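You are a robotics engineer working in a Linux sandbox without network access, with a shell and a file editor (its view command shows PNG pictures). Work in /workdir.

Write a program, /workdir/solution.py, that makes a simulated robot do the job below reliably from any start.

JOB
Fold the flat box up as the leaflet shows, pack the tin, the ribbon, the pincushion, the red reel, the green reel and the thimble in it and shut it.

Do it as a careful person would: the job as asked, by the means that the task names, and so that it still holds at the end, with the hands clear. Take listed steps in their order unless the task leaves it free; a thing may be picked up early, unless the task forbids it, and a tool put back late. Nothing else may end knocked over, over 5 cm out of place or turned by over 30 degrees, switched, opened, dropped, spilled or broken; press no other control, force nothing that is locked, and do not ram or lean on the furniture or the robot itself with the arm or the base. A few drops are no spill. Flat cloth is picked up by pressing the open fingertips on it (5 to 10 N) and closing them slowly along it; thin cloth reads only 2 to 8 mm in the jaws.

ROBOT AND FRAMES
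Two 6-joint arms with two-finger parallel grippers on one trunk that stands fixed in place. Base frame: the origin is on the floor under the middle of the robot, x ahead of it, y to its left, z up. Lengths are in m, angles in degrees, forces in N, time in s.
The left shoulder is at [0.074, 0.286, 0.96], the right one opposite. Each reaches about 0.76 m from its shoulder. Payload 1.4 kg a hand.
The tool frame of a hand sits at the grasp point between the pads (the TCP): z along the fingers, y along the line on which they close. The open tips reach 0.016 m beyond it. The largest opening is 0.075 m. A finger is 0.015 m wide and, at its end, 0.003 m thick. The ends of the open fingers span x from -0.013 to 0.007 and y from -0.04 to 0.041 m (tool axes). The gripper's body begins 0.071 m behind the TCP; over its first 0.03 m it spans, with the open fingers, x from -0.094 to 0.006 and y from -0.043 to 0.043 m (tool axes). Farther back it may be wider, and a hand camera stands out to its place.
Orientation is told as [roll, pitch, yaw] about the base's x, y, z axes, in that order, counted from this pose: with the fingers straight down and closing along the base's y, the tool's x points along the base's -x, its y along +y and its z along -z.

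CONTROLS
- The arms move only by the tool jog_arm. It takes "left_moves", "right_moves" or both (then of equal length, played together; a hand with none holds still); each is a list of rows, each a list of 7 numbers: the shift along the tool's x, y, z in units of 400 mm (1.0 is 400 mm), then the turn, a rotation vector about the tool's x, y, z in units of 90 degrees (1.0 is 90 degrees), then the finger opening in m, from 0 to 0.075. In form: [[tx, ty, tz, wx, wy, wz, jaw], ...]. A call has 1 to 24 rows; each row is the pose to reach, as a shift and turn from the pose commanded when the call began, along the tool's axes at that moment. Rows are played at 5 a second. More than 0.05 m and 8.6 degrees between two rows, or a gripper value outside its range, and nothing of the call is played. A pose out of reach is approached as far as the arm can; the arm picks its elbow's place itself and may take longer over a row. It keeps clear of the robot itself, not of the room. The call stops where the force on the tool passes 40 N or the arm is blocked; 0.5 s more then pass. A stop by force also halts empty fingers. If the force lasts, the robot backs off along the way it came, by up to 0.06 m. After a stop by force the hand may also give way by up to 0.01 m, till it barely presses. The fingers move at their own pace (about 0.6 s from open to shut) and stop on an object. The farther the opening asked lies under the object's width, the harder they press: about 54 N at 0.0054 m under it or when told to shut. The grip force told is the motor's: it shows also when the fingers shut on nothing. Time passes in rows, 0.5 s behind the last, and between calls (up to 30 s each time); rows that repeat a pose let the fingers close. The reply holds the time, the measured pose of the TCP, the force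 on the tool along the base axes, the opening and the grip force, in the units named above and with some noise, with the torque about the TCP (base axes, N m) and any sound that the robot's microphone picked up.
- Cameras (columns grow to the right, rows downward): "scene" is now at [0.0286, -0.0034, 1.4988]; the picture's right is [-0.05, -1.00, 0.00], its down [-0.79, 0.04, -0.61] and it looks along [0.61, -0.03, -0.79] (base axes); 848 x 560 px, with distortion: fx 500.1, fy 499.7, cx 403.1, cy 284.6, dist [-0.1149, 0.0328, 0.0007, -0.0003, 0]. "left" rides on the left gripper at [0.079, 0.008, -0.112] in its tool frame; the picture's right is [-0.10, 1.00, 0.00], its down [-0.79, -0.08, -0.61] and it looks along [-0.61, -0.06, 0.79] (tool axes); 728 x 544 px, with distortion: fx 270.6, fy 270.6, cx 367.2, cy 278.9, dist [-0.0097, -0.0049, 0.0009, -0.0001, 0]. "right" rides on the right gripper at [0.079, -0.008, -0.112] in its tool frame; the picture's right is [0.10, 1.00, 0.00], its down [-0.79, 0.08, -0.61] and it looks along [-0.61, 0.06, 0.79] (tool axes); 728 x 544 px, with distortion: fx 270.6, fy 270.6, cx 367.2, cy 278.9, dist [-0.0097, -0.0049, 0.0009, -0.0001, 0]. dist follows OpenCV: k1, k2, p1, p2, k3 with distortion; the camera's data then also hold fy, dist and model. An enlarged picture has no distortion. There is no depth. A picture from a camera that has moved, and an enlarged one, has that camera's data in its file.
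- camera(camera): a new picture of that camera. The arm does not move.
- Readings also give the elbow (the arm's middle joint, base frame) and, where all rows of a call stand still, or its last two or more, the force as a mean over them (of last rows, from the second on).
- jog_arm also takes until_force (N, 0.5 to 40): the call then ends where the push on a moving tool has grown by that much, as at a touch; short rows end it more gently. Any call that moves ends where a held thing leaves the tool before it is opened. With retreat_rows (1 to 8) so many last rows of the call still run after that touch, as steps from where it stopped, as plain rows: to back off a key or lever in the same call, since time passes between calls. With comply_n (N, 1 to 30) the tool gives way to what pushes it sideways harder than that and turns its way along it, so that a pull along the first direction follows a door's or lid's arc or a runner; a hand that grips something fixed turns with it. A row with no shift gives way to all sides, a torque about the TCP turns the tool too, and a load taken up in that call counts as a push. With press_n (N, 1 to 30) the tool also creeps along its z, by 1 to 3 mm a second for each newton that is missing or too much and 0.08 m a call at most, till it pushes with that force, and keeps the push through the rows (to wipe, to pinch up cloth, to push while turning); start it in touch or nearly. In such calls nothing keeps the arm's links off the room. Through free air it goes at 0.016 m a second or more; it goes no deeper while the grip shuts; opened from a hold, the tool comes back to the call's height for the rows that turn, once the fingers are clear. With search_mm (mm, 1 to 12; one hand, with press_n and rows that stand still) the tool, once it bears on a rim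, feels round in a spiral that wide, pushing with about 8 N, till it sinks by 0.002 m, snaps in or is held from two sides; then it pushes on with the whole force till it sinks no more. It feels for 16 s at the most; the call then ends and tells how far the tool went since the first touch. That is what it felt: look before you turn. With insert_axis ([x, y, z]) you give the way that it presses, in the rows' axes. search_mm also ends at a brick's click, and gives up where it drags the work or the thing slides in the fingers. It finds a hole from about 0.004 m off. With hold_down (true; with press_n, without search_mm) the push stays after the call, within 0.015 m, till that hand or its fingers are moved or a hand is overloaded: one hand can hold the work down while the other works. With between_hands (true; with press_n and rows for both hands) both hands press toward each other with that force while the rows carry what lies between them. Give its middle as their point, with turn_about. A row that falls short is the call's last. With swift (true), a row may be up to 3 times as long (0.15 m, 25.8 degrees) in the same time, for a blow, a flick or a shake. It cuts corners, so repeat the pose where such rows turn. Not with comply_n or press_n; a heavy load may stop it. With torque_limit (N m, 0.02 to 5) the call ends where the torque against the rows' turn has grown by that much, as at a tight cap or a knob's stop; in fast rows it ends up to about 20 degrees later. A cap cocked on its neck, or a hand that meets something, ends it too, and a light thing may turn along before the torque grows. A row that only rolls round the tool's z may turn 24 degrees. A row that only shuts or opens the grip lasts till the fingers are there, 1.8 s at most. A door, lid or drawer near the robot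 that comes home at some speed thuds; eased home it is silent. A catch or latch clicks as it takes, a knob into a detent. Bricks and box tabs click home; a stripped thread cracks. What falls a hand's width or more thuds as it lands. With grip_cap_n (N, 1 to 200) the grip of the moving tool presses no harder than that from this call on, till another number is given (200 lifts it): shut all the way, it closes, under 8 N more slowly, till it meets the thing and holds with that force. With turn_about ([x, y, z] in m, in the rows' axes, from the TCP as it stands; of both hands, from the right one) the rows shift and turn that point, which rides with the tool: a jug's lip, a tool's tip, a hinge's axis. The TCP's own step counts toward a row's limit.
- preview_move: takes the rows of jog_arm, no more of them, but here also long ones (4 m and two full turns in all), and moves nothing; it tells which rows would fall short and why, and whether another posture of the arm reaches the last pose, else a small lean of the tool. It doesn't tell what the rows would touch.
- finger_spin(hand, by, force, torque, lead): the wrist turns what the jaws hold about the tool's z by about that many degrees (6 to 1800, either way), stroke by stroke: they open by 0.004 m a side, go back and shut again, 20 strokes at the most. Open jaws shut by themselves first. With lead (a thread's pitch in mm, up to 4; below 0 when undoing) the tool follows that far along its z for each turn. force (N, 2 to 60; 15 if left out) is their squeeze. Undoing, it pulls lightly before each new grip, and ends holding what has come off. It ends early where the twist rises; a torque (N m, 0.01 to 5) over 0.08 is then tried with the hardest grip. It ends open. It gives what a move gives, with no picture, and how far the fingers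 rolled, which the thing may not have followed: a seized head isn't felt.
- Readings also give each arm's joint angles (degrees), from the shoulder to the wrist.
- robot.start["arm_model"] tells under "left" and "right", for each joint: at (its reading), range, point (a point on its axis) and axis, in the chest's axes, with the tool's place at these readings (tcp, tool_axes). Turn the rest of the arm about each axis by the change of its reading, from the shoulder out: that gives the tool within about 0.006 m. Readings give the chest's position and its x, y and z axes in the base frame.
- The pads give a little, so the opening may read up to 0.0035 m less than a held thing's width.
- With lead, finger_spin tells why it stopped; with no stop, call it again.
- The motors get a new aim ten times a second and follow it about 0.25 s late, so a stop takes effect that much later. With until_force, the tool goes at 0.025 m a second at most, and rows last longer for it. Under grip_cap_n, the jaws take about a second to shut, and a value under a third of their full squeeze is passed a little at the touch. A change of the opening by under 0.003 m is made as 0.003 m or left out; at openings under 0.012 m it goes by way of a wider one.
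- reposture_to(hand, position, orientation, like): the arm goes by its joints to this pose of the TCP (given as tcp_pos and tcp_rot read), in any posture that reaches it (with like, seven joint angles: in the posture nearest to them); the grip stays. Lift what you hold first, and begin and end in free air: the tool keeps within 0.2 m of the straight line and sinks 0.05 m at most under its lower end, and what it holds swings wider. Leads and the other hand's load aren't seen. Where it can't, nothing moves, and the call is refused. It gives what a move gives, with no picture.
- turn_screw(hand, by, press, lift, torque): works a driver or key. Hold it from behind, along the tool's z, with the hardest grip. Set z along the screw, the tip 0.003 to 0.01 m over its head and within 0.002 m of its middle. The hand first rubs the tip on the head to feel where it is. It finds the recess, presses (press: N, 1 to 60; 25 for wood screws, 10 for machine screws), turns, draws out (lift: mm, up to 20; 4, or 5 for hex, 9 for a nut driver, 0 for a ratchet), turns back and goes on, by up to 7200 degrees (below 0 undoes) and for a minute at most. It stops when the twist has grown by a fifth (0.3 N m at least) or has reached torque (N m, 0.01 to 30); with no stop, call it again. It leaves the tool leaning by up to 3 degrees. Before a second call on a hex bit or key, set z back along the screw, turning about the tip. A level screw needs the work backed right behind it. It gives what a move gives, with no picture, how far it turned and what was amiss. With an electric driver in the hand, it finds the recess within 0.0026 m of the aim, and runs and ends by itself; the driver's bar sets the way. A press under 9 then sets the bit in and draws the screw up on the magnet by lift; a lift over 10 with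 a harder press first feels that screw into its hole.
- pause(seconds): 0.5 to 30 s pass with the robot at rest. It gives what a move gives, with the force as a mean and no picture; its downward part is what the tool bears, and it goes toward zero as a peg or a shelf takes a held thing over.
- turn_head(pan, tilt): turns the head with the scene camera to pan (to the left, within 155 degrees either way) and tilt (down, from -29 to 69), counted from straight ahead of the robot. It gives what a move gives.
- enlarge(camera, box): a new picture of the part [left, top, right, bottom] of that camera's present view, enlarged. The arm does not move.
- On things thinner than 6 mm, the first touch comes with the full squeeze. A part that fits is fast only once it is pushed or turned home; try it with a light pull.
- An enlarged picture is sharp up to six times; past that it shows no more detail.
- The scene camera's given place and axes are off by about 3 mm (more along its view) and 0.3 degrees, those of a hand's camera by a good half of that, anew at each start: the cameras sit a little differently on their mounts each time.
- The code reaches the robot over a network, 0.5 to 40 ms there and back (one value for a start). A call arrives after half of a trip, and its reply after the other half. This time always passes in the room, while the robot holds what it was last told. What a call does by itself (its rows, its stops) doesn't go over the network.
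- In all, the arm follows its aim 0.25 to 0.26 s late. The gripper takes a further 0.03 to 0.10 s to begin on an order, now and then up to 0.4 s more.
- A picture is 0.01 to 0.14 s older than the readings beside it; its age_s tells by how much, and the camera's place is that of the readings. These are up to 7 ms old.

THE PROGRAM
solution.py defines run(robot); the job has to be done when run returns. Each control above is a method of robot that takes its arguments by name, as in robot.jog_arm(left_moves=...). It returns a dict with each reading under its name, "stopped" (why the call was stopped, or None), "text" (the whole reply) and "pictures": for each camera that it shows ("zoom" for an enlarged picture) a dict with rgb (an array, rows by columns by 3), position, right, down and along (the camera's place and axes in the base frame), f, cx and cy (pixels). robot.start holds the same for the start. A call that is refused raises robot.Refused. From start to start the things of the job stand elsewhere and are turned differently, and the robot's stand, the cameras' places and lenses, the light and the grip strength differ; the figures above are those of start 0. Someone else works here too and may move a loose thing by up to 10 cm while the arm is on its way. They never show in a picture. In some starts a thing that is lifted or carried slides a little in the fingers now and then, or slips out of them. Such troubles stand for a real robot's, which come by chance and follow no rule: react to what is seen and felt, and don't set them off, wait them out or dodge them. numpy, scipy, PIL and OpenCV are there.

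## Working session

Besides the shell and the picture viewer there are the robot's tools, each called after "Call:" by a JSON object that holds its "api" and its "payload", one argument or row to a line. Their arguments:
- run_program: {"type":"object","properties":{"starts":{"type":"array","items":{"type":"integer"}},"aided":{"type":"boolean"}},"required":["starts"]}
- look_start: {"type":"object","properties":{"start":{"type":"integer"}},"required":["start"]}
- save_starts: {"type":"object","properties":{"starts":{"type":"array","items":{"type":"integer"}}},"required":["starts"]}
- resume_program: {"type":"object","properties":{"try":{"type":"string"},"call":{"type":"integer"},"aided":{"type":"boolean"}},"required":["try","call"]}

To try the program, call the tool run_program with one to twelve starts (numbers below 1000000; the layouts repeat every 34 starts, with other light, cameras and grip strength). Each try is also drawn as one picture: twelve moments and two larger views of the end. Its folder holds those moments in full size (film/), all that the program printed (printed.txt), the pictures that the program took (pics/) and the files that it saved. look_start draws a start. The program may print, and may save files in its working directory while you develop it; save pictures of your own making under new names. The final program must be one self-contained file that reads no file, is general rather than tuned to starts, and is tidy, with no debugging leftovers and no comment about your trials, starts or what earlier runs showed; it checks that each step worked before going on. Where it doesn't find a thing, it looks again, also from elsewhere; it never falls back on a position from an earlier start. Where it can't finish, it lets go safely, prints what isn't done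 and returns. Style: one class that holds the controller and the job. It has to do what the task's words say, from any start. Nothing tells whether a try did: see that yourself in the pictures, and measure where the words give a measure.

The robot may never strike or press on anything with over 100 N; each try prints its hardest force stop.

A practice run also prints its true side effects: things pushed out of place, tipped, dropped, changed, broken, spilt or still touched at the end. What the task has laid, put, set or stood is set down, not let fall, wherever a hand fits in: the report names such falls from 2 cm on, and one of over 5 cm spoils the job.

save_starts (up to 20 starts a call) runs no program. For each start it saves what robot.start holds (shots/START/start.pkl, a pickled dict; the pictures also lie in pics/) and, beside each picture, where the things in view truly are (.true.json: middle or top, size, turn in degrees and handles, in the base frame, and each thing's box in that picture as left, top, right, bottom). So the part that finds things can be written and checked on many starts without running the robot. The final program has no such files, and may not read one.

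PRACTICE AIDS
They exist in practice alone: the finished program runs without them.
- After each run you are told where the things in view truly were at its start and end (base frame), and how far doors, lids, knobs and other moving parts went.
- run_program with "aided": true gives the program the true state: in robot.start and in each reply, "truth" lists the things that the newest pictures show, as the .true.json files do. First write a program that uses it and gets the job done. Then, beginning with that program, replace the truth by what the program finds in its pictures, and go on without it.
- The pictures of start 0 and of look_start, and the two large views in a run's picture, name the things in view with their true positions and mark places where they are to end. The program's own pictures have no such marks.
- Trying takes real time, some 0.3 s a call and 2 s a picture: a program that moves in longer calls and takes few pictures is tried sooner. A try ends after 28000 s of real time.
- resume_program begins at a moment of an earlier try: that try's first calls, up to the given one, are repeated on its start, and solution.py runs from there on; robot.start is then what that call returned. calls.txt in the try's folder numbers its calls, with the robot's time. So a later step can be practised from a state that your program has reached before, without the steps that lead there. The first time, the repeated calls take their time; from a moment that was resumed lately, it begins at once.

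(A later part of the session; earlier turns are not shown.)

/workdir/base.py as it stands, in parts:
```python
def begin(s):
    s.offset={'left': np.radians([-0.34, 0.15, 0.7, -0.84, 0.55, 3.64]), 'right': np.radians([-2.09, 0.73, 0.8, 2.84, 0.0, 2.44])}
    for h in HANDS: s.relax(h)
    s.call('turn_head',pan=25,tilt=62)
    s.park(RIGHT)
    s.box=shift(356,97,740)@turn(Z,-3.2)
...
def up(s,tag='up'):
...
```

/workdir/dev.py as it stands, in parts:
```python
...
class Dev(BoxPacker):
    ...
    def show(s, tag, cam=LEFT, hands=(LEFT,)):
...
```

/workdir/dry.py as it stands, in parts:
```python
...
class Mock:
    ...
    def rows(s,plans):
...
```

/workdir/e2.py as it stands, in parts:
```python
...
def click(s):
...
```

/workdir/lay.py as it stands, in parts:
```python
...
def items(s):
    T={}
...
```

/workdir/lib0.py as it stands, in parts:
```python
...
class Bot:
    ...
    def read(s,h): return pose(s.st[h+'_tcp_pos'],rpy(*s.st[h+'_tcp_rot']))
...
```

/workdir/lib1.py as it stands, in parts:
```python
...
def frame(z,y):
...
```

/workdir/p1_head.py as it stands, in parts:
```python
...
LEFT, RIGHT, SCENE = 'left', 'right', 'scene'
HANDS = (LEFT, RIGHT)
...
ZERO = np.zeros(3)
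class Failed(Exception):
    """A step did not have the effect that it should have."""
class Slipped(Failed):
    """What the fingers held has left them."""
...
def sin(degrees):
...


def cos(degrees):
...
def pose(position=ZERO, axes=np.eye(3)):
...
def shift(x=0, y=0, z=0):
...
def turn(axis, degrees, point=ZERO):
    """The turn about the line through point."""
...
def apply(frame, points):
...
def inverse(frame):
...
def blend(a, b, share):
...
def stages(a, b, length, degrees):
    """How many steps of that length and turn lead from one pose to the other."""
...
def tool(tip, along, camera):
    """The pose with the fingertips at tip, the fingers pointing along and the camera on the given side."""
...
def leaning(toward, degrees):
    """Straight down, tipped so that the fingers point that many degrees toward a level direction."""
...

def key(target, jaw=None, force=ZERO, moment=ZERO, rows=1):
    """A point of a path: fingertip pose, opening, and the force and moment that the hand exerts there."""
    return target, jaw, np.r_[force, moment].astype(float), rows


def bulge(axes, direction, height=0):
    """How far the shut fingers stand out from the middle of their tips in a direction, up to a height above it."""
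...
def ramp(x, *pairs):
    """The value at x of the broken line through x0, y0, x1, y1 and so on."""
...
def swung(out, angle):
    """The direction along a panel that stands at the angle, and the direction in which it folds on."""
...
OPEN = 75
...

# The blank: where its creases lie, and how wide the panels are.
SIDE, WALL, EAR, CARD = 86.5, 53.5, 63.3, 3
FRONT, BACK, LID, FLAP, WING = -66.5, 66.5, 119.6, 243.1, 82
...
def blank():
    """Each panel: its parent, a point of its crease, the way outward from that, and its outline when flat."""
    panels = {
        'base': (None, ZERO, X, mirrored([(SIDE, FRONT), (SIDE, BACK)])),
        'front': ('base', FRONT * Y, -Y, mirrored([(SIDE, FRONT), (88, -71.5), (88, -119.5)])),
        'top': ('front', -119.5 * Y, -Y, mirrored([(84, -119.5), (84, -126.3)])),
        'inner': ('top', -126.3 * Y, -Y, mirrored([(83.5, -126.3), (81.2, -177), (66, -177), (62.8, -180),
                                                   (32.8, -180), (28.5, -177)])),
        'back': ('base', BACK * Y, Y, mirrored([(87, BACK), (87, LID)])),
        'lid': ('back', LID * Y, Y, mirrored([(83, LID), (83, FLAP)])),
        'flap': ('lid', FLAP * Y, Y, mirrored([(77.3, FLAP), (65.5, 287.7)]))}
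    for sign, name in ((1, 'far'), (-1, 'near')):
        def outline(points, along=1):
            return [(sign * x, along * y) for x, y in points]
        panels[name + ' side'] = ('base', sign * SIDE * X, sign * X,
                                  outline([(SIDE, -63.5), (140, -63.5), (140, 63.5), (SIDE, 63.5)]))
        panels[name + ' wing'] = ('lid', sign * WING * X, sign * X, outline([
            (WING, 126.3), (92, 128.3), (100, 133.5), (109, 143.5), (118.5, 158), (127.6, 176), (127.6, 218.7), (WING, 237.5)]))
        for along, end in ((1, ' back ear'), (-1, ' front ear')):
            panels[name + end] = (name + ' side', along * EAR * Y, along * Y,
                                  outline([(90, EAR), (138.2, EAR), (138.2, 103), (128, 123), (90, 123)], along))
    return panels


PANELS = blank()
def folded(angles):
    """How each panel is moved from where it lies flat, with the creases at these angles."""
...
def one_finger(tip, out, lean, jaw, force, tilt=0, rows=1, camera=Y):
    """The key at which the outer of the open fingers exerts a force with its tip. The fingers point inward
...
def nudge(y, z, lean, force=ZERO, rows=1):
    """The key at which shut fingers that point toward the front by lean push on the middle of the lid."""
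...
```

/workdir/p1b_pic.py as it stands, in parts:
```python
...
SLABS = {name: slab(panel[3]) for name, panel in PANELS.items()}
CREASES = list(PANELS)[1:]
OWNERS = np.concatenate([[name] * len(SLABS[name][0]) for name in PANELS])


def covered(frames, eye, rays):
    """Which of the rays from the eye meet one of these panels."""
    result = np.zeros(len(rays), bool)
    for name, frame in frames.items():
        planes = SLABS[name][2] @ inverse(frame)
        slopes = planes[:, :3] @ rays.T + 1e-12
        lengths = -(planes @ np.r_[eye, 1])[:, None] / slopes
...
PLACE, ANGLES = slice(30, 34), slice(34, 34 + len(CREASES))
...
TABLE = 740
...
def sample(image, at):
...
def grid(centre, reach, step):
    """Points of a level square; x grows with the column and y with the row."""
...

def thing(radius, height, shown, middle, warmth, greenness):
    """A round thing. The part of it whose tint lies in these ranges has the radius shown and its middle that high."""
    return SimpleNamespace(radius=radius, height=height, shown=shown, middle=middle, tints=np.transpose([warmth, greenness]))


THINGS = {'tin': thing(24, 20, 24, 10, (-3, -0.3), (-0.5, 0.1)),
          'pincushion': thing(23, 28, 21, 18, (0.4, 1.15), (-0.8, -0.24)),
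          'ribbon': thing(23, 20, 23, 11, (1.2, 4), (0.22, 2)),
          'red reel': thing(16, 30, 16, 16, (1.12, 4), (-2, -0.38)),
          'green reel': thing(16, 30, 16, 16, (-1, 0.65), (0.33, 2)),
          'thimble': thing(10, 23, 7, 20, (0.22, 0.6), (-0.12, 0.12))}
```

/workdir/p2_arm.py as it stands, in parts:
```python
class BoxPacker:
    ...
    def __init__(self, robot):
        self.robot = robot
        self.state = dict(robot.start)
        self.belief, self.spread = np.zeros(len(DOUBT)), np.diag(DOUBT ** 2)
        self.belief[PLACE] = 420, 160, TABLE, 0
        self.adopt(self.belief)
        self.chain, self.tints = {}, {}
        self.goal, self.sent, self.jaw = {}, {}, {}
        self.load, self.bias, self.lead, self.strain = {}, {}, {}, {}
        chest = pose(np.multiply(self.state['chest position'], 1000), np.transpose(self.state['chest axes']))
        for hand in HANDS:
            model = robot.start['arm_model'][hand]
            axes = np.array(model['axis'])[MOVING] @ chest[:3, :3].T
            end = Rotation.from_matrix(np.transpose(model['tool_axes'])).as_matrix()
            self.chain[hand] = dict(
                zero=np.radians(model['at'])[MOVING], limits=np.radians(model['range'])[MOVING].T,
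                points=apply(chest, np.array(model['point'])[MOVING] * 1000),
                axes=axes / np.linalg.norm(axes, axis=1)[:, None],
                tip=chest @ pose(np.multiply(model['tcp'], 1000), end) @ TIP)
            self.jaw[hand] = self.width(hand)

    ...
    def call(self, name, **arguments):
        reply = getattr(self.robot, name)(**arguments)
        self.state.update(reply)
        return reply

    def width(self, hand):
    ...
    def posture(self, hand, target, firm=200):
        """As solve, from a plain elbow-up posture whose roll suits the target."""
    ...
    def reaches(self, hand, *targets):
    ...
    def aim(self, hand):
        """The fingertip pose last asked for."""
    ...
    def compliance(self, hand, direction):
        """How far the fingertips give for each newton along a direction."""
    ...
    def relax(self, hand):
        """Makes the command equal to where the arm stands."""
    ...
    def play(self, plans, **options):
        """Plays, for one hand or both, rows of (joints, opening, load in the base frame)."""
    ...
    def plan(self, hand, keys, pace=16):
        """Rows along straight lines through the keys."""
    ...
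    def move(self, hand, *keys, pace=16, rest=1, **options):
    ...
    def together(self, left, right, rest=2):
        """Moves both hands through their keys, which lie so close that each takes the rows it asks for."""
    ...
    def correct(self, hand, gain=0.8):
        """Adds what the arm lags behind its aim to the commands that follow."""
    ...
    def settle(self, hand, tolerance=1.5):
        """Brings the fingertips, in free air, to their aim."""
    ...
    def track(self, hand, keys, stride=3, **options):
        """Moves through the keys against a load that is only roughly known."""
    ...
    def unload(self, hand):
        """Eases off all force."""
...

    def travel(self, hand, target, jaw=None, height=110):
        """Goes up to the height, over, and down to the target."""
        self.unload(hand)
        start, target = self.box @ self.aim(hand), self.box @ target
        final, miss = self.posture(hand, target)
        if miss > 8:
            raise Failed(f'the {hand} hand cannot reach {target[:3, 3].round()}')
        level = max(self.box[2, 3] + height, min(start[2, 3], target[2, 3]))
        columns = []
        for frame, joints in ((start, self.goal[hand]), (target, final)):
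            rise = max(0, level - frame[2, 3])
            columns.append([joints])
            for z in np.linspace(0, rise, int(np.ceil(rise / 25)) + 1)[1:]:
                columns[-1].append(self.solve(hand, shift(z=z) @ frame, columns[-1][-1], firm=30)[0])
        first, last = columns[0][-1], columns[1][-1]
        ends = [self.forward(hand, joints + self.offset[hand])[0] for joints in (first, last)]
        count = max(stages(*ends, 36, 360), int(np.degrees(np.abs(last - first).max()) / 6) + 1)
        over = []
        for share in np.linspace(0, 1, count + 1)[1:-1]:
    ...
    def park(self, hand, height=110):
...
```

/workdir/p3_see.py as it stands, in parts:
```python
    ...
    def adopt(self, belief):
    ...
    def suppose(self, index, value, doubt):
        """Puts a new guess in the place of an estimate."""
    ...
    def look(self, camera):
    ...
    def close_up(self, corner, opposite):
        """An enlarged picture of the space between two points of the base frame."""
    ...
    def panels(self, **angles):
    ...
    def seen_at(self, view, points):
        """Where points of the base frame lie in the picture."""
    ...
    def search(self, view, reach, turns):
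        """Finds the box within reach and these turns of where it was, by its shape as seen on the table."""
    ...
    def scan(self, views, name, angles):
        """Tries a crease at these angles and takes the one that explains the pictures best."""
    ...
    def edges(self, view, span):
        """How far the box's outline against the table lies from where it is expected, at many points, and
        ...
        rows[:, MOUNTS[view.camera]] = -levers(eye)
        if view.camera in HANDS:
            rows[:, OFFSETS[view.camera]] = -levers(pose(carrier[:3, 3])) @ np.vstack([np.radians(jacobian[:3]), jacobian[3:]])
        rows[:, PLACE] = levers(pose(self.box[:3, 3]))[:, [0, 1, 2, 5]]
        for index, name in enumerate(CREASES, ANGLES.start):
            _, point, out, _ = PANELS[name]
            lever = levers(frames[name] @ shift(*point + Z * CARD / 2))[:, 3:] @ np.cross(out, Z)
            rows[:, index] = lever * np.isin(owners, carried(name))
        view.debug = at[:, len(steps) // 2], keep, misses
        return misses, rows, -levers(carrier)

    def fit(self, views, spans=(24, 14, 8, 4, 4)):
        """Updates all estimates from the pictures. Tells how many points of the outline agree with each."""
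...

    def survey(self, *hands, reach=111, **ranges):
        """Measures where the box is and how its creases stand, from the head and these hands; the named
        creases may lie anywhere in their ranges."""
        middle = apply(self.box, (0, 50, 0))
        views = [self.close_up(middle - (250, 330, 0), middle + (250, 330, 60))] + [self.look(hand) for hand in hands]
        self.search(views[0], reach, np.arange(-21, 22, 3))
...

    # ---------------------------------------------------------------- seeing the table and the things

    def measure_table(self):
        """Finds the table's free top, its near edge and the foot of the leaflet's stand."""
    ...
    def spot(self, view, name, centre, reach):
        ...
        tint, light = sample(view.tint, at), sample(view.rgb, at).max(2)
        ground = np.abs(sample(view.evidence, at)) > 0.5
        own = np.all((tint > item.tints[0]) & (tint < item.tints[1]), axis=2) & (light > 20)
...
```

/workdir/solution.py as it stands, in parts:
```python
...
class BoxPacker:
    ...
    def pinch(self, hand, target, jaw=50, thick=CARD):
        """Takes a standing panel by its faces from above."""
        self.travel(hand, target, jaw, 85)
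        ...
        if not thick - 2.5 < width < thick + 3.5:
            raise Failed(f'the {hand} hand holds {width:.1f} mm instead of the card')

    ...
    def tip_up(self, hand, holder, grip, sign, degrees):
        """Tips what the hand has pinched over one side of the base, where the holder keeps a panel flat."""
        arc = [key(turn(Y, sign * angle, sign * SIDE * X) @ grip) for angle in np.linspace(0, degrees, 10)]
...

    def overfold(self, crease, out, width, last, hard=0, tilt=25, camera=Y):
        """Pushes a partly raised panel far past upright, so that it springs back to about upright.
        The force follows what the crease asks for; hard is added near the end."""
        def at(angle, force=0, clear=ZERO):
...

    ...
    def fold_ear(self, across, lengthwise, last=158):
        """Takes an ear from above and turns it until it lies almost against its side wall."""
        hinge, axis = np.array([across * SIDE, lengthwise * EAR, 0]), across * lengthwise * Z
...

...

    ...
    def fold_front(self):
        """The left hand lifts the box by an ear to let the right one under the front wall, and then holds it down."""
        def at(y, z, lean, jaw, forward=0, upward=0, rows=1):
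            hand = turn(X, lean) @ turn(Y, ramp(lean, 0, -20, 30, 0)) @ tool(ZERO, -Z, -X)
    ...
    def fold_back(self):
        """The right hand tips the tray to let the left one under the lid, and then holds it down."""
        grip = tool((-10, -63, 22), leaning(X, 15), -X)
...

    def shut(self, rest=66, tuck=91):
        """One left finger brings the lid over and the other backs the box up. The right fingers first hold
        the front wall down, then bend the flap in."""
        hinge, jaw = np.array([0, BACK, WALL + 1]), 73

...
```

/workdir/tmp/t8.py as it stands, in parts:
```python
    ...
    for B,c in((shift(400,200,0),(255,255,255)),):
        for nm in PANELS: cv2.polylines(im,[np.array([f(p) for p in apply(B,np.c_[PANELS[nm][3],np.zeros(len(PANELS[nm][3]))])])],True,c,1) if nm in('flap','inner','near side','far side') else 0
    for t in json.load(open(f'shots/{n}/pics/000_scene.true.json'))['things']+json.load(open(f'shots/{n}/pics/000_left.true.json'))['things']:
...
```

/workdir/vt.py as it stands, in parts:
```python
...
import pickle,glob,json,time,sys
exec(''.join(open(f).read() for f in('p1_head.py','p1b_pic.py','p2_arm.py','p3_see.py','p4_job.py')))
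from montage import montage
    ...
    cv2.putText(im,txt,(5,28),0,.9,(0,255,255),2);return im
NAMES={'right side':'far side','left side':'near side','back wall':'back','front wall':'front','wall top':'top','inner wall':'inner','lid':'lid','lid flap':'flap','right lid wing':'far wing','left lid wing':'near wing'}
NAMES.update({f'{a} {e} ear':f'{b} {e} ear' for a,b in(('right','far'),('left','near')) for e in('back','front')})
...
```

View /workdir/start0/pics/000_scene.png

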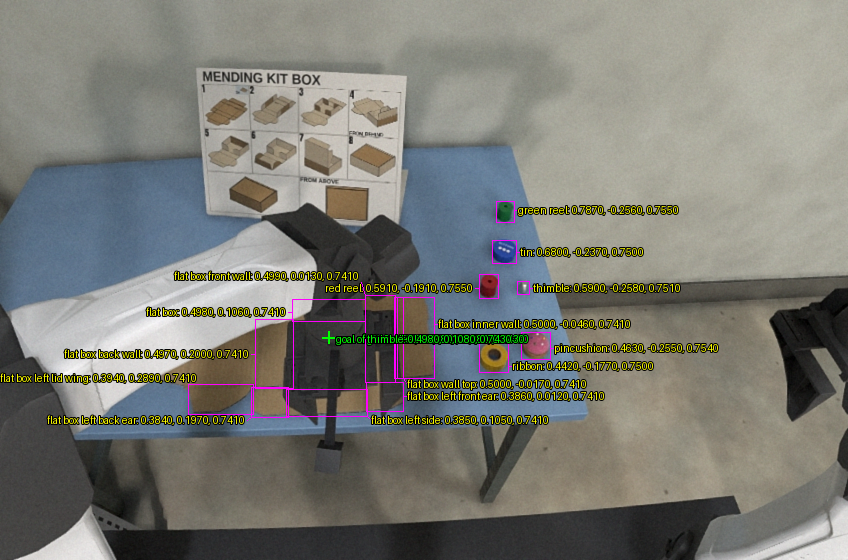

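```bash
cd /workdir && cat tmp/t11.py; ls runs | tail -8; python3 - <<'E'
import json,glob
for n in range(20):
    f=f'shots/{n}/pics/000_scene.true.json' 
    fs=glob.glob(f'shots/{n}/**/*scene*.true.json',recursive=True)
    T=json.load(open(fs[0]));T=T if isinstance(T,list) else T.get('things',T)
    D={t['name']:t for t in T}
    b=D.get('flat box');s='%2d box '%n+('(%3.0f,%3.0f,%4.0f)'%(b['centre'][0]*1000,b['centre'][1]*1000,b['yaw']) if b else '-')
    for k in D:
        if not k.startswith('flat box'): s+=' %s(%.0f,%.0f)'%(k[:3],D[k]['centre'][0]*1000,D[k]['centre'][1]*1000) if 'centre' in D[k] else ' '+k
    print(s)
E
```

```text
exec(open('vt.py').read())
E={k:[] for k in THINGS}
def test(K,v,T,tag,c=None):
    for t in T:
        if t['name'] in THINGS and 'box' in t:
            tr=np.multiply(t['centre'],1000);p=K.spot(v,t['name'],np.array([510,-100,0]) if c is None else tr+[15,-10,0],320 if c is None else 50)
            if p is None or np.linalg.norm((p-tr)[:2])>18: print(tag,t['name'],None if p is None else (p-tr)[:2].round(),end='; ')
            else: E[t['name']].append((p-tr-K.d)[:2])
for n in list(range(20))+list(range(34,54)):
    K=packer(n);v=K.view(SCENE,K.state['pictures'][SCENE]);T=json.load(open(f'shots/{n}/pics/000_scene.true.json'))['things']
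    K.search(v,240,np.arange(-180,180,4));K.fit([v],(8,4));K.overview=v;K.measure_table();K.room+=(K.cells[...,1]<100)*1;K.d=np.r_[K.belief[PLACE][:2]-truth(T)[0][:2],0];test(K,v,T,n)
print();[print(k,len(e),np.median(e,0),np.std(e,0)) for k,e in E.items()]
for n in(12,10):
    L=log2(58,n);K=packer(n);K.view(LEFT,K.state['pictures'][LEFT]);K.overview=v=lview(K,L[0]);K.search(v,270,np.arange(-180,180,4));K.fit([lview(K,L[1])],(14,8,4));t=time.time();K.measure_table();print(n,K.edge,K.leaflet,time.time()-t)
    seen=set()
    for l in L[3:]: K.fit([lview(K,l)],(24,14,8,4,4) if l['cam'] in seen else(48,36,24,14,8,4,4));seen.add(l['cam'])
    d=np.r_[K.belief[PLACE][:2]-truth(L[0]['truth'])[0][:2],0]
    for l in [L[2]]+L[-14:-12]+L[-3:]:
        v=lview(K,l);t=time.time();print(l['cam'],*['%s%s'%(t['name'][:3],None if p is None else (p-np.multiply(t['centre'],1000)-d)[:2].round()) for t in L[2]['truth']+[a for a in L[0]['truth'] if a['name']=='thimble'] if t['name'] in THINGS for p in[K.spot(v,t['name'],np.array([510,-100,0]),320)]],'%.1f'%(time.time()-t))
053_start19
054_start19
055_start19
056_start19
057_start19
058_start10
058_start12
058_start19
 0 box (498,106,   1) tin(680,-237) rib(442,-177) pin(463,-255) red(591,-191) gre(787,-256) thi(590,-258)
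 1 box (425,167, -37) tin(568,-176) rib(633,-98) pin(293,-70) red(405,-65) gre(385,-132) thi(526,-234)
 2 box (399,187, -29) tin(414,-72) rib(737,-75) pin(649,-81) red(637,19) gre(612,-161) thi(365,-172)
 3 box (461,240,  45) tin(564,-54) rib(683,-71) pin(395,-73) red(310,-71) gre(322,54) thi(486,-78)
 4 box (366, 56,   6) tin(439,-204) rib(207,-166) pin(558,-152) red(635,-185) gre(348,-220) thi(291,-164)
 5 box (407,174, -27) tin(518,-27) rib(457,-161) pin(581,-177) red(406,-65) gre(248,-98) thi(252,-12)
 6 box (442,180, -13) tin(577,-158) rib(447,-140) pin(300,-59) red(365,-130) gre(680,-159) thi(326,-195)
 7 box (314,131, -22) tin(335,-104) rib(500,76) pin(638,-160) red(424,-147) gre(557,-13) thi(514,-105)
 8 box (423, 67,   0) tin(371,-240) rib(275,-219) pin(475,-302) red(570,-180) gre(472,-180) thi(299,-292)
 9 box (342,133,  21) tin(543,-230) rib(507,-68) pin(353,-158) red(425,-153) gre(459,-259) thi(282,-100)
10 box (382,175, -12) tin(615,-177) rib(653,-70) pin(384,-96) red(484,-83) gre(388,-181) thi(283,-132)
11 box (438,220, -23) tin(606,-157) rib(596,-48) pin(449,-150) red(463,-48) gre(514,-118) thi(326,-24)
12 box (418,200,  18) tin(547,-9) rib(373,-129) pin(400,-41) red(666,-70) gre(491,-170) thi(268,-48)
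13 box (478,240,  47) tin(438,-2) rib(671,-132) pin(395,-97) red(512,-94) gre(667,-17) thi(682,-70)
14 box (336,217, 138) tin(291,-182) rib(645,-188) pin(545,-108) red(417,-80) gre(419,-150) thi(515,-219)
15 box (410,162,  17) tin(518,-154) rib(695,-11) pin(496,-76) red(392,-116) gre(590,17) thi(413,-196)
16 box (520,267,  23) tin(320,39) rib(524,1) pin(665,13) red(627,-67) gre(390,-37) thi(466,28)
17 box (357,230,  51) tin(412,-62) rib(517,-160) pin(294,23) red(644,-47) gre(422,-133) thi(600,3)
18 box (461,174,  27) tin(486,-190) rib(571,-220) pin(312,-168) red(518,-70) gre(627,-143) thi(359,-227)
19 box (356, 97,  -3) tin(455,-147) rib(536,-123) pin(611,-41) red(578,-215) gre(695,-74) thi(322,-168)
```

```bash
cd /workdir && cp p4_job.py old/p4_job_v2.py && cp dev.py old/dev_v2.py && cp dry.py old/dry_v2.py && cp base.py old/base_v2.py && cp p3_see.py old/p3_see_v2.py && python3 - <<'E'
import re
s=open('p1b_pic.py').read()
s=s.replace('''OWNERS = np.concatenate([[name] * len(SLABS[name][0]) for name in PANELS])
''','''OWNERS = np.concatenate([[name] * len(SLABS[name][0]) for name in PANELS])


def interior(name, margin=9):
    """Points all over a panel that keep a margin from its edges."""
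    points = grid(np.array([0, 50, CARD / 2]), 250, 10).reshape(-1, 3)
    upright = SLABS[name][2][SLABS[name][2][:, 2] == 0]
    return points[(points @ upright[:, :3].T + upright[:, 3]).max(1) < -margin]
''')
s=s.replace('''def thing(radius, height, shown, middle, warmth, greenness):
    """A round thing. The part of it whose tint lies in these ranges has the radius shown and its middle that high."""
    return SimpleNamespace(radius=radius, height=height, shown=shown, middle=middle, tints=np.transpose([warmth, greenness]))
''','''def thing(radius, height, shown, middle, warmth, greenness, grasp, slot):
    """A round thing. The part of it whose tint lies in these ranges has the radius shown and its middle that high.
    The fingertips take it at the height grasp; slot is its place in the box and the fingers' heading there."""
    return SimpleNamespace(radius=radius, height=height, shown=shown, middle=middle,
                           tints=np.transpose([warmth, greenness]), grasp=grasp, slot=slot)
''')
s=s[:s.index('THINGS = ')]+'''THINGS = {'tin': thing(24, 20, 24, 10, (-3, -0.3), (-0.5, 0.1), 9, (-41, 28, 90)),
          'ribbon': thing(23, 20, 23, 11, (1.2, 4), (0.22, 2), 9, (0, -17, 90)),
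          'pincushion': thing(23, 28, 21, 18, (0.4, 1.15), (-0.8, -0.24), 9, (41, 29, 90)),
          'red reel': thing(16, 30, 16, 16, (1.12, 4), (-2, -0.38), 14, (-50, -22, 0)),
          'green reel': thing(16, 30, 16, 16, (-1, 0.65), (0.33, 2), 14, (50, -22, 0)),
          'thimble': thing(10, 23, 7, 20, (0.22, 0.6), (-0.12, 0.12), 11, (0, 30, 0))}


def hand_balls(jaw):
    """Balls (x, y, z, radius) that cover fingers, gripper and camera, in the fingertips' frame."""
    finger = [(0, 2, -4, 6), (-5, 4, -20, 10), (-5, 7, -42, 13), (-29, 7, -44, 13)]
    finger += [(x, 12, -70, 14) for x in (-5, -27, -49, -71)]
    balls = [(x, side * (jaw / 2 + y), z, radius) for x, y, z, radius in finger for side in (1, -1)]
    balls += [(x, y, -96, 16) for x in (-7, -41, -75) for y in (-29, 0, 29)] + [(-41, 0, z, 31) for z in (-117, -142, -167)]
    return np.array(balls + [(93, 0, -134, 18), (58, 0, -139, 8), (23, 0, -139, 8)])
'''
open('p1b_pic.py','w').write(s)

s=open('p1_head.py').read()
s=s.replace('''def key(target''','''def level(heading):
    return X * cos(heading) + Y * sin(heading)


def slanted(tip, heading, lean, roll=0):
    """The pose whose fingers point toward a heading by lean, with the camera behind them and then rolled."""
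    return tool(tip, leaning(level(heading), lean), -level(heading)) @ turn(Z, roll)


def key(target''')
s=s.replace('''
# The blank: where''','''WATCH = {LEFT: slanted((0, 300, 130), -90, 10), RIGHT: slanted((0, -230, 130), 90, 15)}   # from the box's middle
GAUGE = {LEFT: [slanted((400, 430, 900), -90, 10), slanted((400, 170, 920), 0, 0),        # for finding the arms' offsets
                slanted((440, 110, 860), 90, 0), slanted((400, 370, 860), -90, 47, 90)],
         RIGHT: [slanted((400, -50, 920), 90, 15), slanted((370, 40, 900), 0, 15),
                 slanted((420, 120, 860), 92, 45, 50), slanted((370, 120, 860), 88, 40, -70)]}

# The blank: where''')
open('p1_head.py','w').write(s)

s=open('p3_see.py').read()
a=s.index('    def survey(');b=s.index('    # ---------------------------------------------------------------- seeing the table')
s=s[:a]+'''    def conflicts(self, view):
        """At how many points the picture shows the table where card should be."""
        points = np.vstack([apply(frame, interior(name)) for name, frame in self.panels().items()])
        return int((sample(view.evidence, self.seen_at(view, points)[None]) < -0.8).sum())

    def loosen(self, length, degrees):
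        """Allows for the box having shifted and its creases having moved."""
        self.spread[PLACE, PLACE] += np.diag([length, length, 0, length / 3]) ** 2
        self.spread[ANGLES, ANGLES] += np.diag([degrees if angle > 5 else degrees / 4 for angle in self.angles.values()]) ** 2

    def survey(self, hands, ranges):
        """Measures where the box is and how its creases stand, from the head and these hands; the named
        creases may lie anywhere in their ranges."""
        middle = apply(self.box, (0, 50, 0))
        views = [self.close_up(middle - (250, 330, 0), middle + (250, 330, 60))] + [self.look(hand) for hand in hands]
        self.search(views[0], 120, np.arange(-33, 34, 3))
        self.loosen(10, 4)
        for name, (low, high) in ranges.items():
            self.scan(views, name, np.arange(low, high, 3))
        if sum(self.fit(views)) < 60:
            raise Failed('the box does not look as it should')
        return views

    def glance(self, hand):
        """Checks and refines the box's place from a hand that is about to touch it."""
        view = self.look(hand)
        if self.conflicts(view) > 20:
            raise Failed('the box is not where it was')
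        self.loosen(2, 1)
        self.fit([view], (8, 4, 4))

'''+s[b:]
s=s.replace("ground = np.abs(sample(view.evidence, at)) > 0.5","ground = sample(view.evidence, at) < -0.5")
s=s.replace("        view.debug = at[:, len(steps) // 2], keep, misses\n","        view.debug = at[:, len(steps) // 2], keep, misses  # DEV\n")
open('p3_see.py','w').write(s)
E
cat > p4_job.py <<'E'

    # ---------------------------------------------------------------- trying and checking

    def let_go(self):
        """Frees both hands from whatever they touch, backing out along the fingers."""
        for hand in HANDS:
            try:
                self.unload(hand)
                if self.jaw[hand] < self.width(hand) - 1:
                    self.grip(hand, self.width(hand) + 16)
                if self.aim(hand)[2, 3] < 100:
                    self.move(hand, key(self.aim(hand) @ shift(z=-45)))
            except Failed as trouble:
                print(f'letting go: {trouble}')

    def inspect(self, ranges=None):
        """Steps back with both hands and surveys the box."""
        for hand in HANDS:
            self.unload(hand)
        for hand in HANDS:
            self.travel(hand, turn(Z, -self.belief[PLACE][3]) @ WATCH[hand], OPEN)
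        self.survey(HANDS, ranges or {})

    def attempt(self, task, done, action, check, tries=5):
        """Repeats an action, which is told the number of the try, until the check shows the task done."""
        for count in range(tries):
            if done():
                return
            for part in (lambda: action(count), check):
                try:
                    part()
                except Failed as trouble:
                    print(f'{task}: {trouble}')
                    self.let_go()
        if not done():
            raise Failed(f'{task} did not work')

    def get_bearings(self):
        """Finds the blank and the table, and from views of the blank how far the arms are off their readings."""
        for hand in HANDS:
            self.relax(hand)
        self.call('turn_head', pan=6, tilt=60)
        for hand in HANDS:
            self.park(hand)
        for _ in range(3):
            self.overview = self.look(SCENE)
            self.search(self.overview, 270, np.arange(-180, 180, 4))
            self.survey((), {})
            views = []
            for hand in HANDS:
                for target in GAUGE[hand]:
                    self.travel(hand, inverse(self.box) @ target, OPEN)
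                    views.append(self.look(hand))
                self.park(hand)
            if self.conflicts(self.look(SCENE)) < 6:
                for index, view in enumerate(views):
                    self.fit([view], (48, 36, 24, 14, 8, 4, 4)[2 * bool(index % len(GAUGE[LEFT])):])
                self.measure_table()
                self.far = min(400, self.leaflet - 190)
                self.near = max(400, self.edge + 130)
                return
        raise Failed('the blank does not lie still')

    # ---------------------------------------------------------------- handling card

    def hold(self, x, y, force, heading, least, roll):
        """Presses the card on the table with the shut right fingers, which point toward the heading."""
        for lean in range(least, 56, 5):
            target = slanted((x, y, CARD), heading, lean, roll)
            target = shift(z=bulge(target[:3, :3], -Z)) @ target
            if self.reaches(RIGHT, shift(*level(heading) * 15) @ target):
                break
        self.travel(RIGHT, shift(z=14) @ target, 0, glance=True)
        self.settle(RIGHT, 3)
        self.move(RIGHT, key(target, rows=3), key(target, force=-Z * force, rows=4))

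    def pinch(self, hand, target, jaw=50, thick=CARD):
        """Takes a standing panel by its faces from above."""
        self.travel(hand, target, jaw, 85, glance=True)
        self.settle(hand, 2.5)
        width = self.grip(hand, 0)
        if not thick - 2.5 < width < thick + 3.5:
            raise Failed(f'the {hand} hand holds {width:.1f} mm instead of the card')

    def release(self, hand, jaw=30):
        """Lets go of a standing panel."""
        self.unload(hand)
        self.grip(hand, jaw)
        self.move(hand, key(shift(z=50) @ self.aim(hand)))

    def lift_edge(self, crease, out, width, push, lean, camera=Y):
        """Raises a panel from the table: one left finger presses on its edge and takes it up by friction."""
        def at(angle, inward, down=0, clear=ZERO, rows=1):
            along, normal = swung(out, angle)
            tip = crease + (Z - normal) * CARD / 2 + along * width - Z * ramp(angle, 28, 0, 48, 8, 72, 16)
            force = normal * ramp(angle, 0, 0, 10, 2.5, 30, 2) - out * inward - Z * down
            return one_finger(tip + clear, out, lean, 50, force, 0, rows, camera)
        self.travel(LEFT, *at(0, 0, clear=8 * out + 12 * Z)[:2], glance=True)
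        self.settle(LEFT)
        pressing = self.load[RIGHT][2] * Z
        self.move(RIGHT, key(self.aim(RIGHT), force=pressing + push / 3 * out, rows=2), rest=0)
        self.move(LEFT, at(0, 0, 10, 5 * out, 4), at(0, 0, 5, 5 * out), at(0, 6.5, 5, rows=4), at(0, 6.5, 12, rows=3))
        self.move(LEFT, at(0, push, rows=3), *[at(angle, push * ramp(angle, 44, 1, 66, 0.4))
                                               for angle in (3, 7, 12, 18, 24, 30, 36, 42, 48, 54, 60, 66)])
        self.show('lift')  # DEV
        self.move(LEFT, at(50, 0, clear=10 * out + 5 * Z, rows=5))

    def tip_up(self, hand, holder, sign, degrees):
        """Tips what the hand has pinched over one side of the base, where the holder keeps a panel flat."""
        arc = [key(turn(Y, sign * angle, sign * SIDE * X) @ self.aim(hand)) for angle in np.linspace(0, degrees, 10)]
        self.move(hand, *arc, rest=12)
        self.show('tipped', hand)  # DEV
        self.move(hand, *arc[:-4:-1], rest=0)
        self.move(holder, key(self.aim(holder), rows=3), key(shift(20 * sign, 0, 45) @ self.aim(holder)), rest=0)
        self.move(hand, *arc[-4::-1], rest=2)
        self.release(hand)

    def overfold(self, crease, out, width, last, hard=0, tilt=25, camera=Y):
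        """Pushes a partly raised panel far past upright, so that it springs back to about upright.
        The force follows what the crease asks for; hard is added near the end."""
        def at(angle, force=0, clear=ZERO):
            along, normal = swung(out, angle)
            depth = ramp(angle, 15, 11, 35, 17, 60, 20, 90, 17, 120, 14) * (Z if angle < 90 else along)
            tip = crease + (Z - normal) * CARD / 2 + along * width - depth + Z * 7 * sin(tilt)
            push = normal * force * ramp(angle, 15, 0.3, 70, 1) - out * (force > 0) * ramp(angle, 40, 4, 70, 0)
            return one_finger(tip + clear, out, ramp(angle, 70, 7, 110, 0), ramp(angle, 84, 50, 120, 30), push, tilt, 1, camera)
        self.travel(LEFT, *at(15, 0, 10 * out + 6 * Z)[:2], glance=True)
        self.settle(LEFT, 2.5)
        force, angle = 2.7, min(95, last - 15)
        self.move(LEFT, at(15, 0, 4 * out), at(15), *[at(a, force) for a in np.linspace(15, angle, 17)])
        steps = ((112, 0.4), (128, 0.4), (142, 0.4 + hard / 2)) if last > 142 else ()
        for goal, more in (*steps, (last, 0.5 + hard / 2), (last, 0), (last, 0)):
            normal = swung(out, angle)[1]
            lag = (self.aim(LEFT) - self.where(LEFT))[:3, 3] @ normal
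            force = np.clip(force + more + 0.7 * lag / self.compliance(LEFT, normal), 1, 16)
            self.move(LEFT, *[at(a, force) for a in np.linspace(angle, goal, 4)[1:]], rest=2)
            angle = goal
        self.call('pause', seconds=2)
        self.show('over')  # DEV
        self.unload(LEFT)
        self.move(LEFT, *[at(a) for a in np.linspace(last, last * 0.6 - 18, 7)])

    def raise_panel(self, name, place, start, finish, last, least, wanted):
        """Starts a crease and folds it until it rests at the least angle or more."""
        def action(count):
            nonlocal last
            self.bring(*place)
            if self.angles[name] < 9:
                return start(count)
            if self.angles[name] > least - 25:
                last = min(170, last + (wanted - self.angles[name]) / 0.8)
            finish(last)
        self.attempt(f'folding the {name}', lambda: self.angles[name] >= least, action,
                     lambda: self.inspect({name: (0, 125)}), 9)

    # ---------------------------------------------------------------- moving the box

    def assume(self, place):
        """Takes the box to have arrived at this pose."""
        self.belief[PLACE] = *place[:2, 3], self.box[2, 3], np.degrees(np.arctan2(place[1, 0], place[0, 0]))
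        self.adopt(self.belief)

    def press_points(self, motions):
        """Where on the flat card the hands can press all through these motions; only the left one if need be."""
        flat = {name: frame for name, frame in self.panels().items() if frame[2, 2] > cos(5)}
        points = apply(self.box, grid(np.array([0, 50, CARD]), 240, 10).reshape(-1, 3))
        slid = apply(inverse(motions[len(motions) * 3 // 4]) @ motions[-1], points)
        above = self.box[:3, 3] + 1e5 * Z
        points = points[np.all([covered(flat, above, where + 14 * level(heading) - above)
                                for where in (points, slid) for heading in range(0, 360, 60)], axis=0)]
        paths = np.array([apply(motion, points) for motion in motions])
        margins = [np.minimum(paths[..., 0] - max(310, self.edge + 20),
                              reach - np.linalg.norm((paths - self.chain[hand]['points'][0])[..., :2], axis=2)).min(0)
                   for hand, reach in ((LEFT, 520), (RIGHT, 600))]
        apart = (paths[:, :, None, 1] - paths[:, None, :, 1]).min(0) - 190
        both = np.minimum(np.minimum.outer(*margins), apart / 3)
        if both.max() > 0:
            return points[list(np.unravel_index(both.argmax(), both.shape))]
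        middle = np.linalg.norm(points - apply(self.box, 50 * Y), axis=1)
        return points[[(np.minimum(margins[0], 0) * 9 - middle).argmax()]]

    def drag(self, goal):
        """Presses on the flat blank and slides it toward the goal. The card follows the fingers only in part."""
        start, end = self.box @ shift(y=50), goal @ shift(y=50)
        end = blend(start, end, 1 / stages(start, end, 170, 52))
        for reached in [blend(start, end, share) for share in (1, 0.7, 0.45)] + [pose(end[:3, 3], start[:3, :3])]:
            count = max(4, stages(start, reached, 9, 3))
            motions = [blend(start, reached, share) @ inverse(start) for share in np.linspace(0, 1.25, count + 1)]
            points = self.press_points(motions)
            if len(points) == 2:
                break
        plans = {}
        for hand, point, heading, lean in zip(HANDS, points, (-30, 25), (20, 28)):
            path = apply(inverse(self.box), [apply(motion, point) for motion in motions])
            heading -= self.belief[PLACE][3]
            while lean < 50 and not self.reaches(hand, *[slanted(tip, heading, lean) for tip in path[[0, count // 2, -1]]]):
                lean, heading = lean + 3, heading + 5 * (hand == RIGHT)
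            first = slanted(bulge(slanted(ZERO, 0, lean)[:3, :3], -Z) * Z, heading, lean)
            self.travel(hand, shift(*path[0] + 14 * Z) @ first, 0)
            self.settle(hand, 3)
            self.move(hand, key(shift(*path[0]) @ first, rows=3), key(shift(*path[0]) @ first, force=-9 * Z, rows=3))
            pulls = np.diff(path, axis=0)
            plans[hand] = self.plan(hand, [key(shift(*tip) @ first, force=4 * pull / max(1, np.linalg.norm(pull)) - 9 * Z)
                                           for tip, pull in zip(path[1:], pulls)], 48)
        self.play({hand: rows + rows[-1:] * 2 for hand, rows in plans.items()})
        self.show('dragged', None)  # DEV
        self.assume(reached @ shift(y=-50))

    def side_grip(self):
        """The pose that holds the far side wall."""
        return slanted(SIDE * X + swung(X, self.angles['far side'])[0] * 30 + 20 * Y, -90, 15)

    def carry(self, hand, goal):
        """Takes the pinched box to the goal, just clear of the table."""
        grip, motion = self.aim(hand), inverse(self.box) @ goal
        self.move(hand, key(shift(z=4) @ grip), key(shift(z=4) @ motion @ grip), key(motion @ grip))
        self.assume(goal)
        self.release(hand)

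    def bring(self, x, y):
        """Brings the box to this place, square to the robot."""
        goal = shift(x, y, self.box[2, 3])

        def action(count):
            if self.angles['far side'] < 60:
                self.drag(goal)
            elif self.angles['front'] < 60:
                self.pinch(LEFT, self.side_grip())
                self.carry(LEFT, goal)
            else:
                self.pinch(RIGHT, slanted((0, -63, 26), 0, 20), 40, 9.8)
                self.carry(RIGHT, goal)
        self.attempt('placing the box', lambda: np.all(np.abs(self.belief[PLACE] - (x, y, TABLE, 0)) < (14, 22, 99, 6)),
                     action, self.inspect, 9)

    # ---------------------------------------------------------------- the side walls and their ears

    def fold_side(self, sign):
        def hold():
            self.hold(*((-30, -45, 21, 88, 40, -70) if sign > 0 else (22, -45, 22, 92, 45, 50)))

        def start(count):
            if sign < 0 and count % 3 < 2:
                self.hold(-112, -35, 16, 66, 25, -10)
                self.pinch(LEFT, self.side_grip())
                self.tip_up(LEFT, RIGHT, sign, 47 + 2 * count)
            else:
                hold()
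                along, lean = LIFTS[count % len(LIFTS)]
                self.lift_edge(np.array([sign * SIDE, along, 0]), sign * X, WALL, 7.5 + sign, lean)

        def finish(last):
            hold()
            self.overfold(np.array([sign * SIDE, 28, 0]), sign * X, WALL, last, hard=5)
        name, x = ('far side', self.far) if sign > 0 else ('near side', self.near)
        self.raise_panel(name, (x, TRAY_Y), start, finish, 149 + sign, 78, 90)
        for end in (' front ear', ' back ear'):
            self.suppose(ANGLES.start + CREASES.index(name[:-5] + end), -15, 15)

    def fold_ear(self, across, lengthwise, last=157):
        """Takes an ear from above and turns it until it lies almost against its side wall."""
        side = 'far' if across > 0 else 'near'
        name = side + (' back ear' if lengthwise > 0 else ' front ear')
        hinge, axis = np.array([across * SIDE, lengthwise * EAR, 0]), across * lengthwise * Z
        grip = tool(hinge + lengthwise * 45 * Y + 32 * Z, -Z, lengthwise * across * Y)

        def turned(angle, twist=0):
            return key(turn(axis, angle, hinge) @ grip, moment=axis * twist)

        def action(count):
            self.bring(self.near, TRAY_Y)
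            self.hold(10, -165, 13, 75, 51, 85)
            first = max(4, self.angles[name])
            tip = apply(folded(self.angles)[name], hinge + (across * 32, lengthwise * 45, CARD / 2))
            self.pinch(LEFT, pose(np.r_[tip[:2], 32], turned(first)[0][:3, :3]), 60)
            self.move(LEFT, *[turned(angle, 50 + 1.4 * angle) for angle in np.linspace(first + 4, last - 16, 18)], pace=32)
            self.correct(LEFT)
            self.move(LEFT, *[turned(angle, 50 + 1.4 * angle) for angle in (last - 10, last - 5, last)], rest=12)
            self.show('ear')  # DEV
            held = self.width(LEFT) > 0.5
            self.unload(LEFT)
            self.move(LEFT, *[turned(angle) for angle in np.linspace(last, 88, 10)], pace=32)
            self.release(LEFT, 26)
            self.suppose(ANGLES.start + CREASES.index(name), 90 if held else 45, 5)
        self.attempt(f'folding the {name}', lambda: self.angles[name] > 70, action, lambda: self.inspect({name: (-45, 100)}))

    # ---------------------------------------------------------------- the front wall

    def roll_front(self):
        """The left hand lifts the box by an ear to let the right one under the front wall, and then holds it down.
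        The right fingers raise the wall, roll the inner wall over and end astride both."""
        def at(y, z, lean, jaw, forward=0, upward=0, rows=1):
            hand = turn(X, lean) @ turn(Y, ramp(lean, 0, -20, 30, 0)) @ tool(ZERO, -Z, -X)
            tip, force = np.array([-45, y, z]), forward * Y + upward * Z
            middle = tip - hand[:3, 1] * jaw / 2
            return key(shift(*middle) @ hand, jaw, force, np.cross(tip - middle, force), rows)
        ear = np.array([-48, EAR, 20])
        grip = slanted(ear, 0, 6)
        self.pinch(LEFT, grip, 44)
        self.travel(RIGHT, at(-200, 12, 47, 0)[0], 0)
        self.move(LEFT, key(shift(z=22) @ turn(X, -5, ear) @ grip, rows=5))
        self.move(RIGHT, at(-150, 12, 47, 0), at(-146, 46, 47, 0))
        self.move(LEFT, key(grip, rows=5), key(grip, force=-14 * Z, rows=3))
        self.track(RIGHT, [at(-136, 54, 47, 0, 1, 2), at(-123, 63, 47, 0, 2, 2), at(-108, 73, 45, 10, 2, 1.5),
                           at(-91, 82, 42, 25, 3, 1), at(-74, 87, 38, 45, 3)], 5)
        self.show('up', RIGHT)  # DEV
        self.track(RIGHT, [at(-58, 89, 36, 58, 4, -1), at(-44, 85, 35, 64, 4, -3), at(-33, 76, 35, 64, 3, -4),
                           at(-28, 66, 35, 64, 2, -5)], 2)
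        self.show('over', RIGHT)  # DEV
        self.release(LEFT)
        self.move(LEFT, key(shift(x=40, y=140, z=110) @ self.aim(LEFT)))
        try:
            self.track(RIGHT, [at(-26, 52, 20, 62, 1, -6), at(-25, 40, 12, 56, 0, -6), at(-27, 28, 5, 50, 0, -5),
                               at(-34, 19, 0, 50, 0, -3)], 2)
        except Slipped:
            pass
        self.show('down', RIGHT)  # DEV
        self.unload(RIGHT)

    def latch_front(self):
        """Squeezes the two walls together and pushes them down until the tabs click."""
        grip = self.aim(RIGHT)
        for _ in range(4):
            self.sounds.clear()
            for cap in (200, 12):
                self.grip(RIGHT, 0, cap)
                self.move(RIGHT, key(shift(z=-8) @ grip, force=-22 * Z, rows=5), rest=3)
                self.show('squeezed', RIGHT)  # DEV
                self.move(RIGHT, key(grip, rows=4))
                if any('click' in sound for sound in self.sounds):
                    self.latched = True
                    return self.release(RIGHT, 34)
                self.grip(RIGHT, 20)
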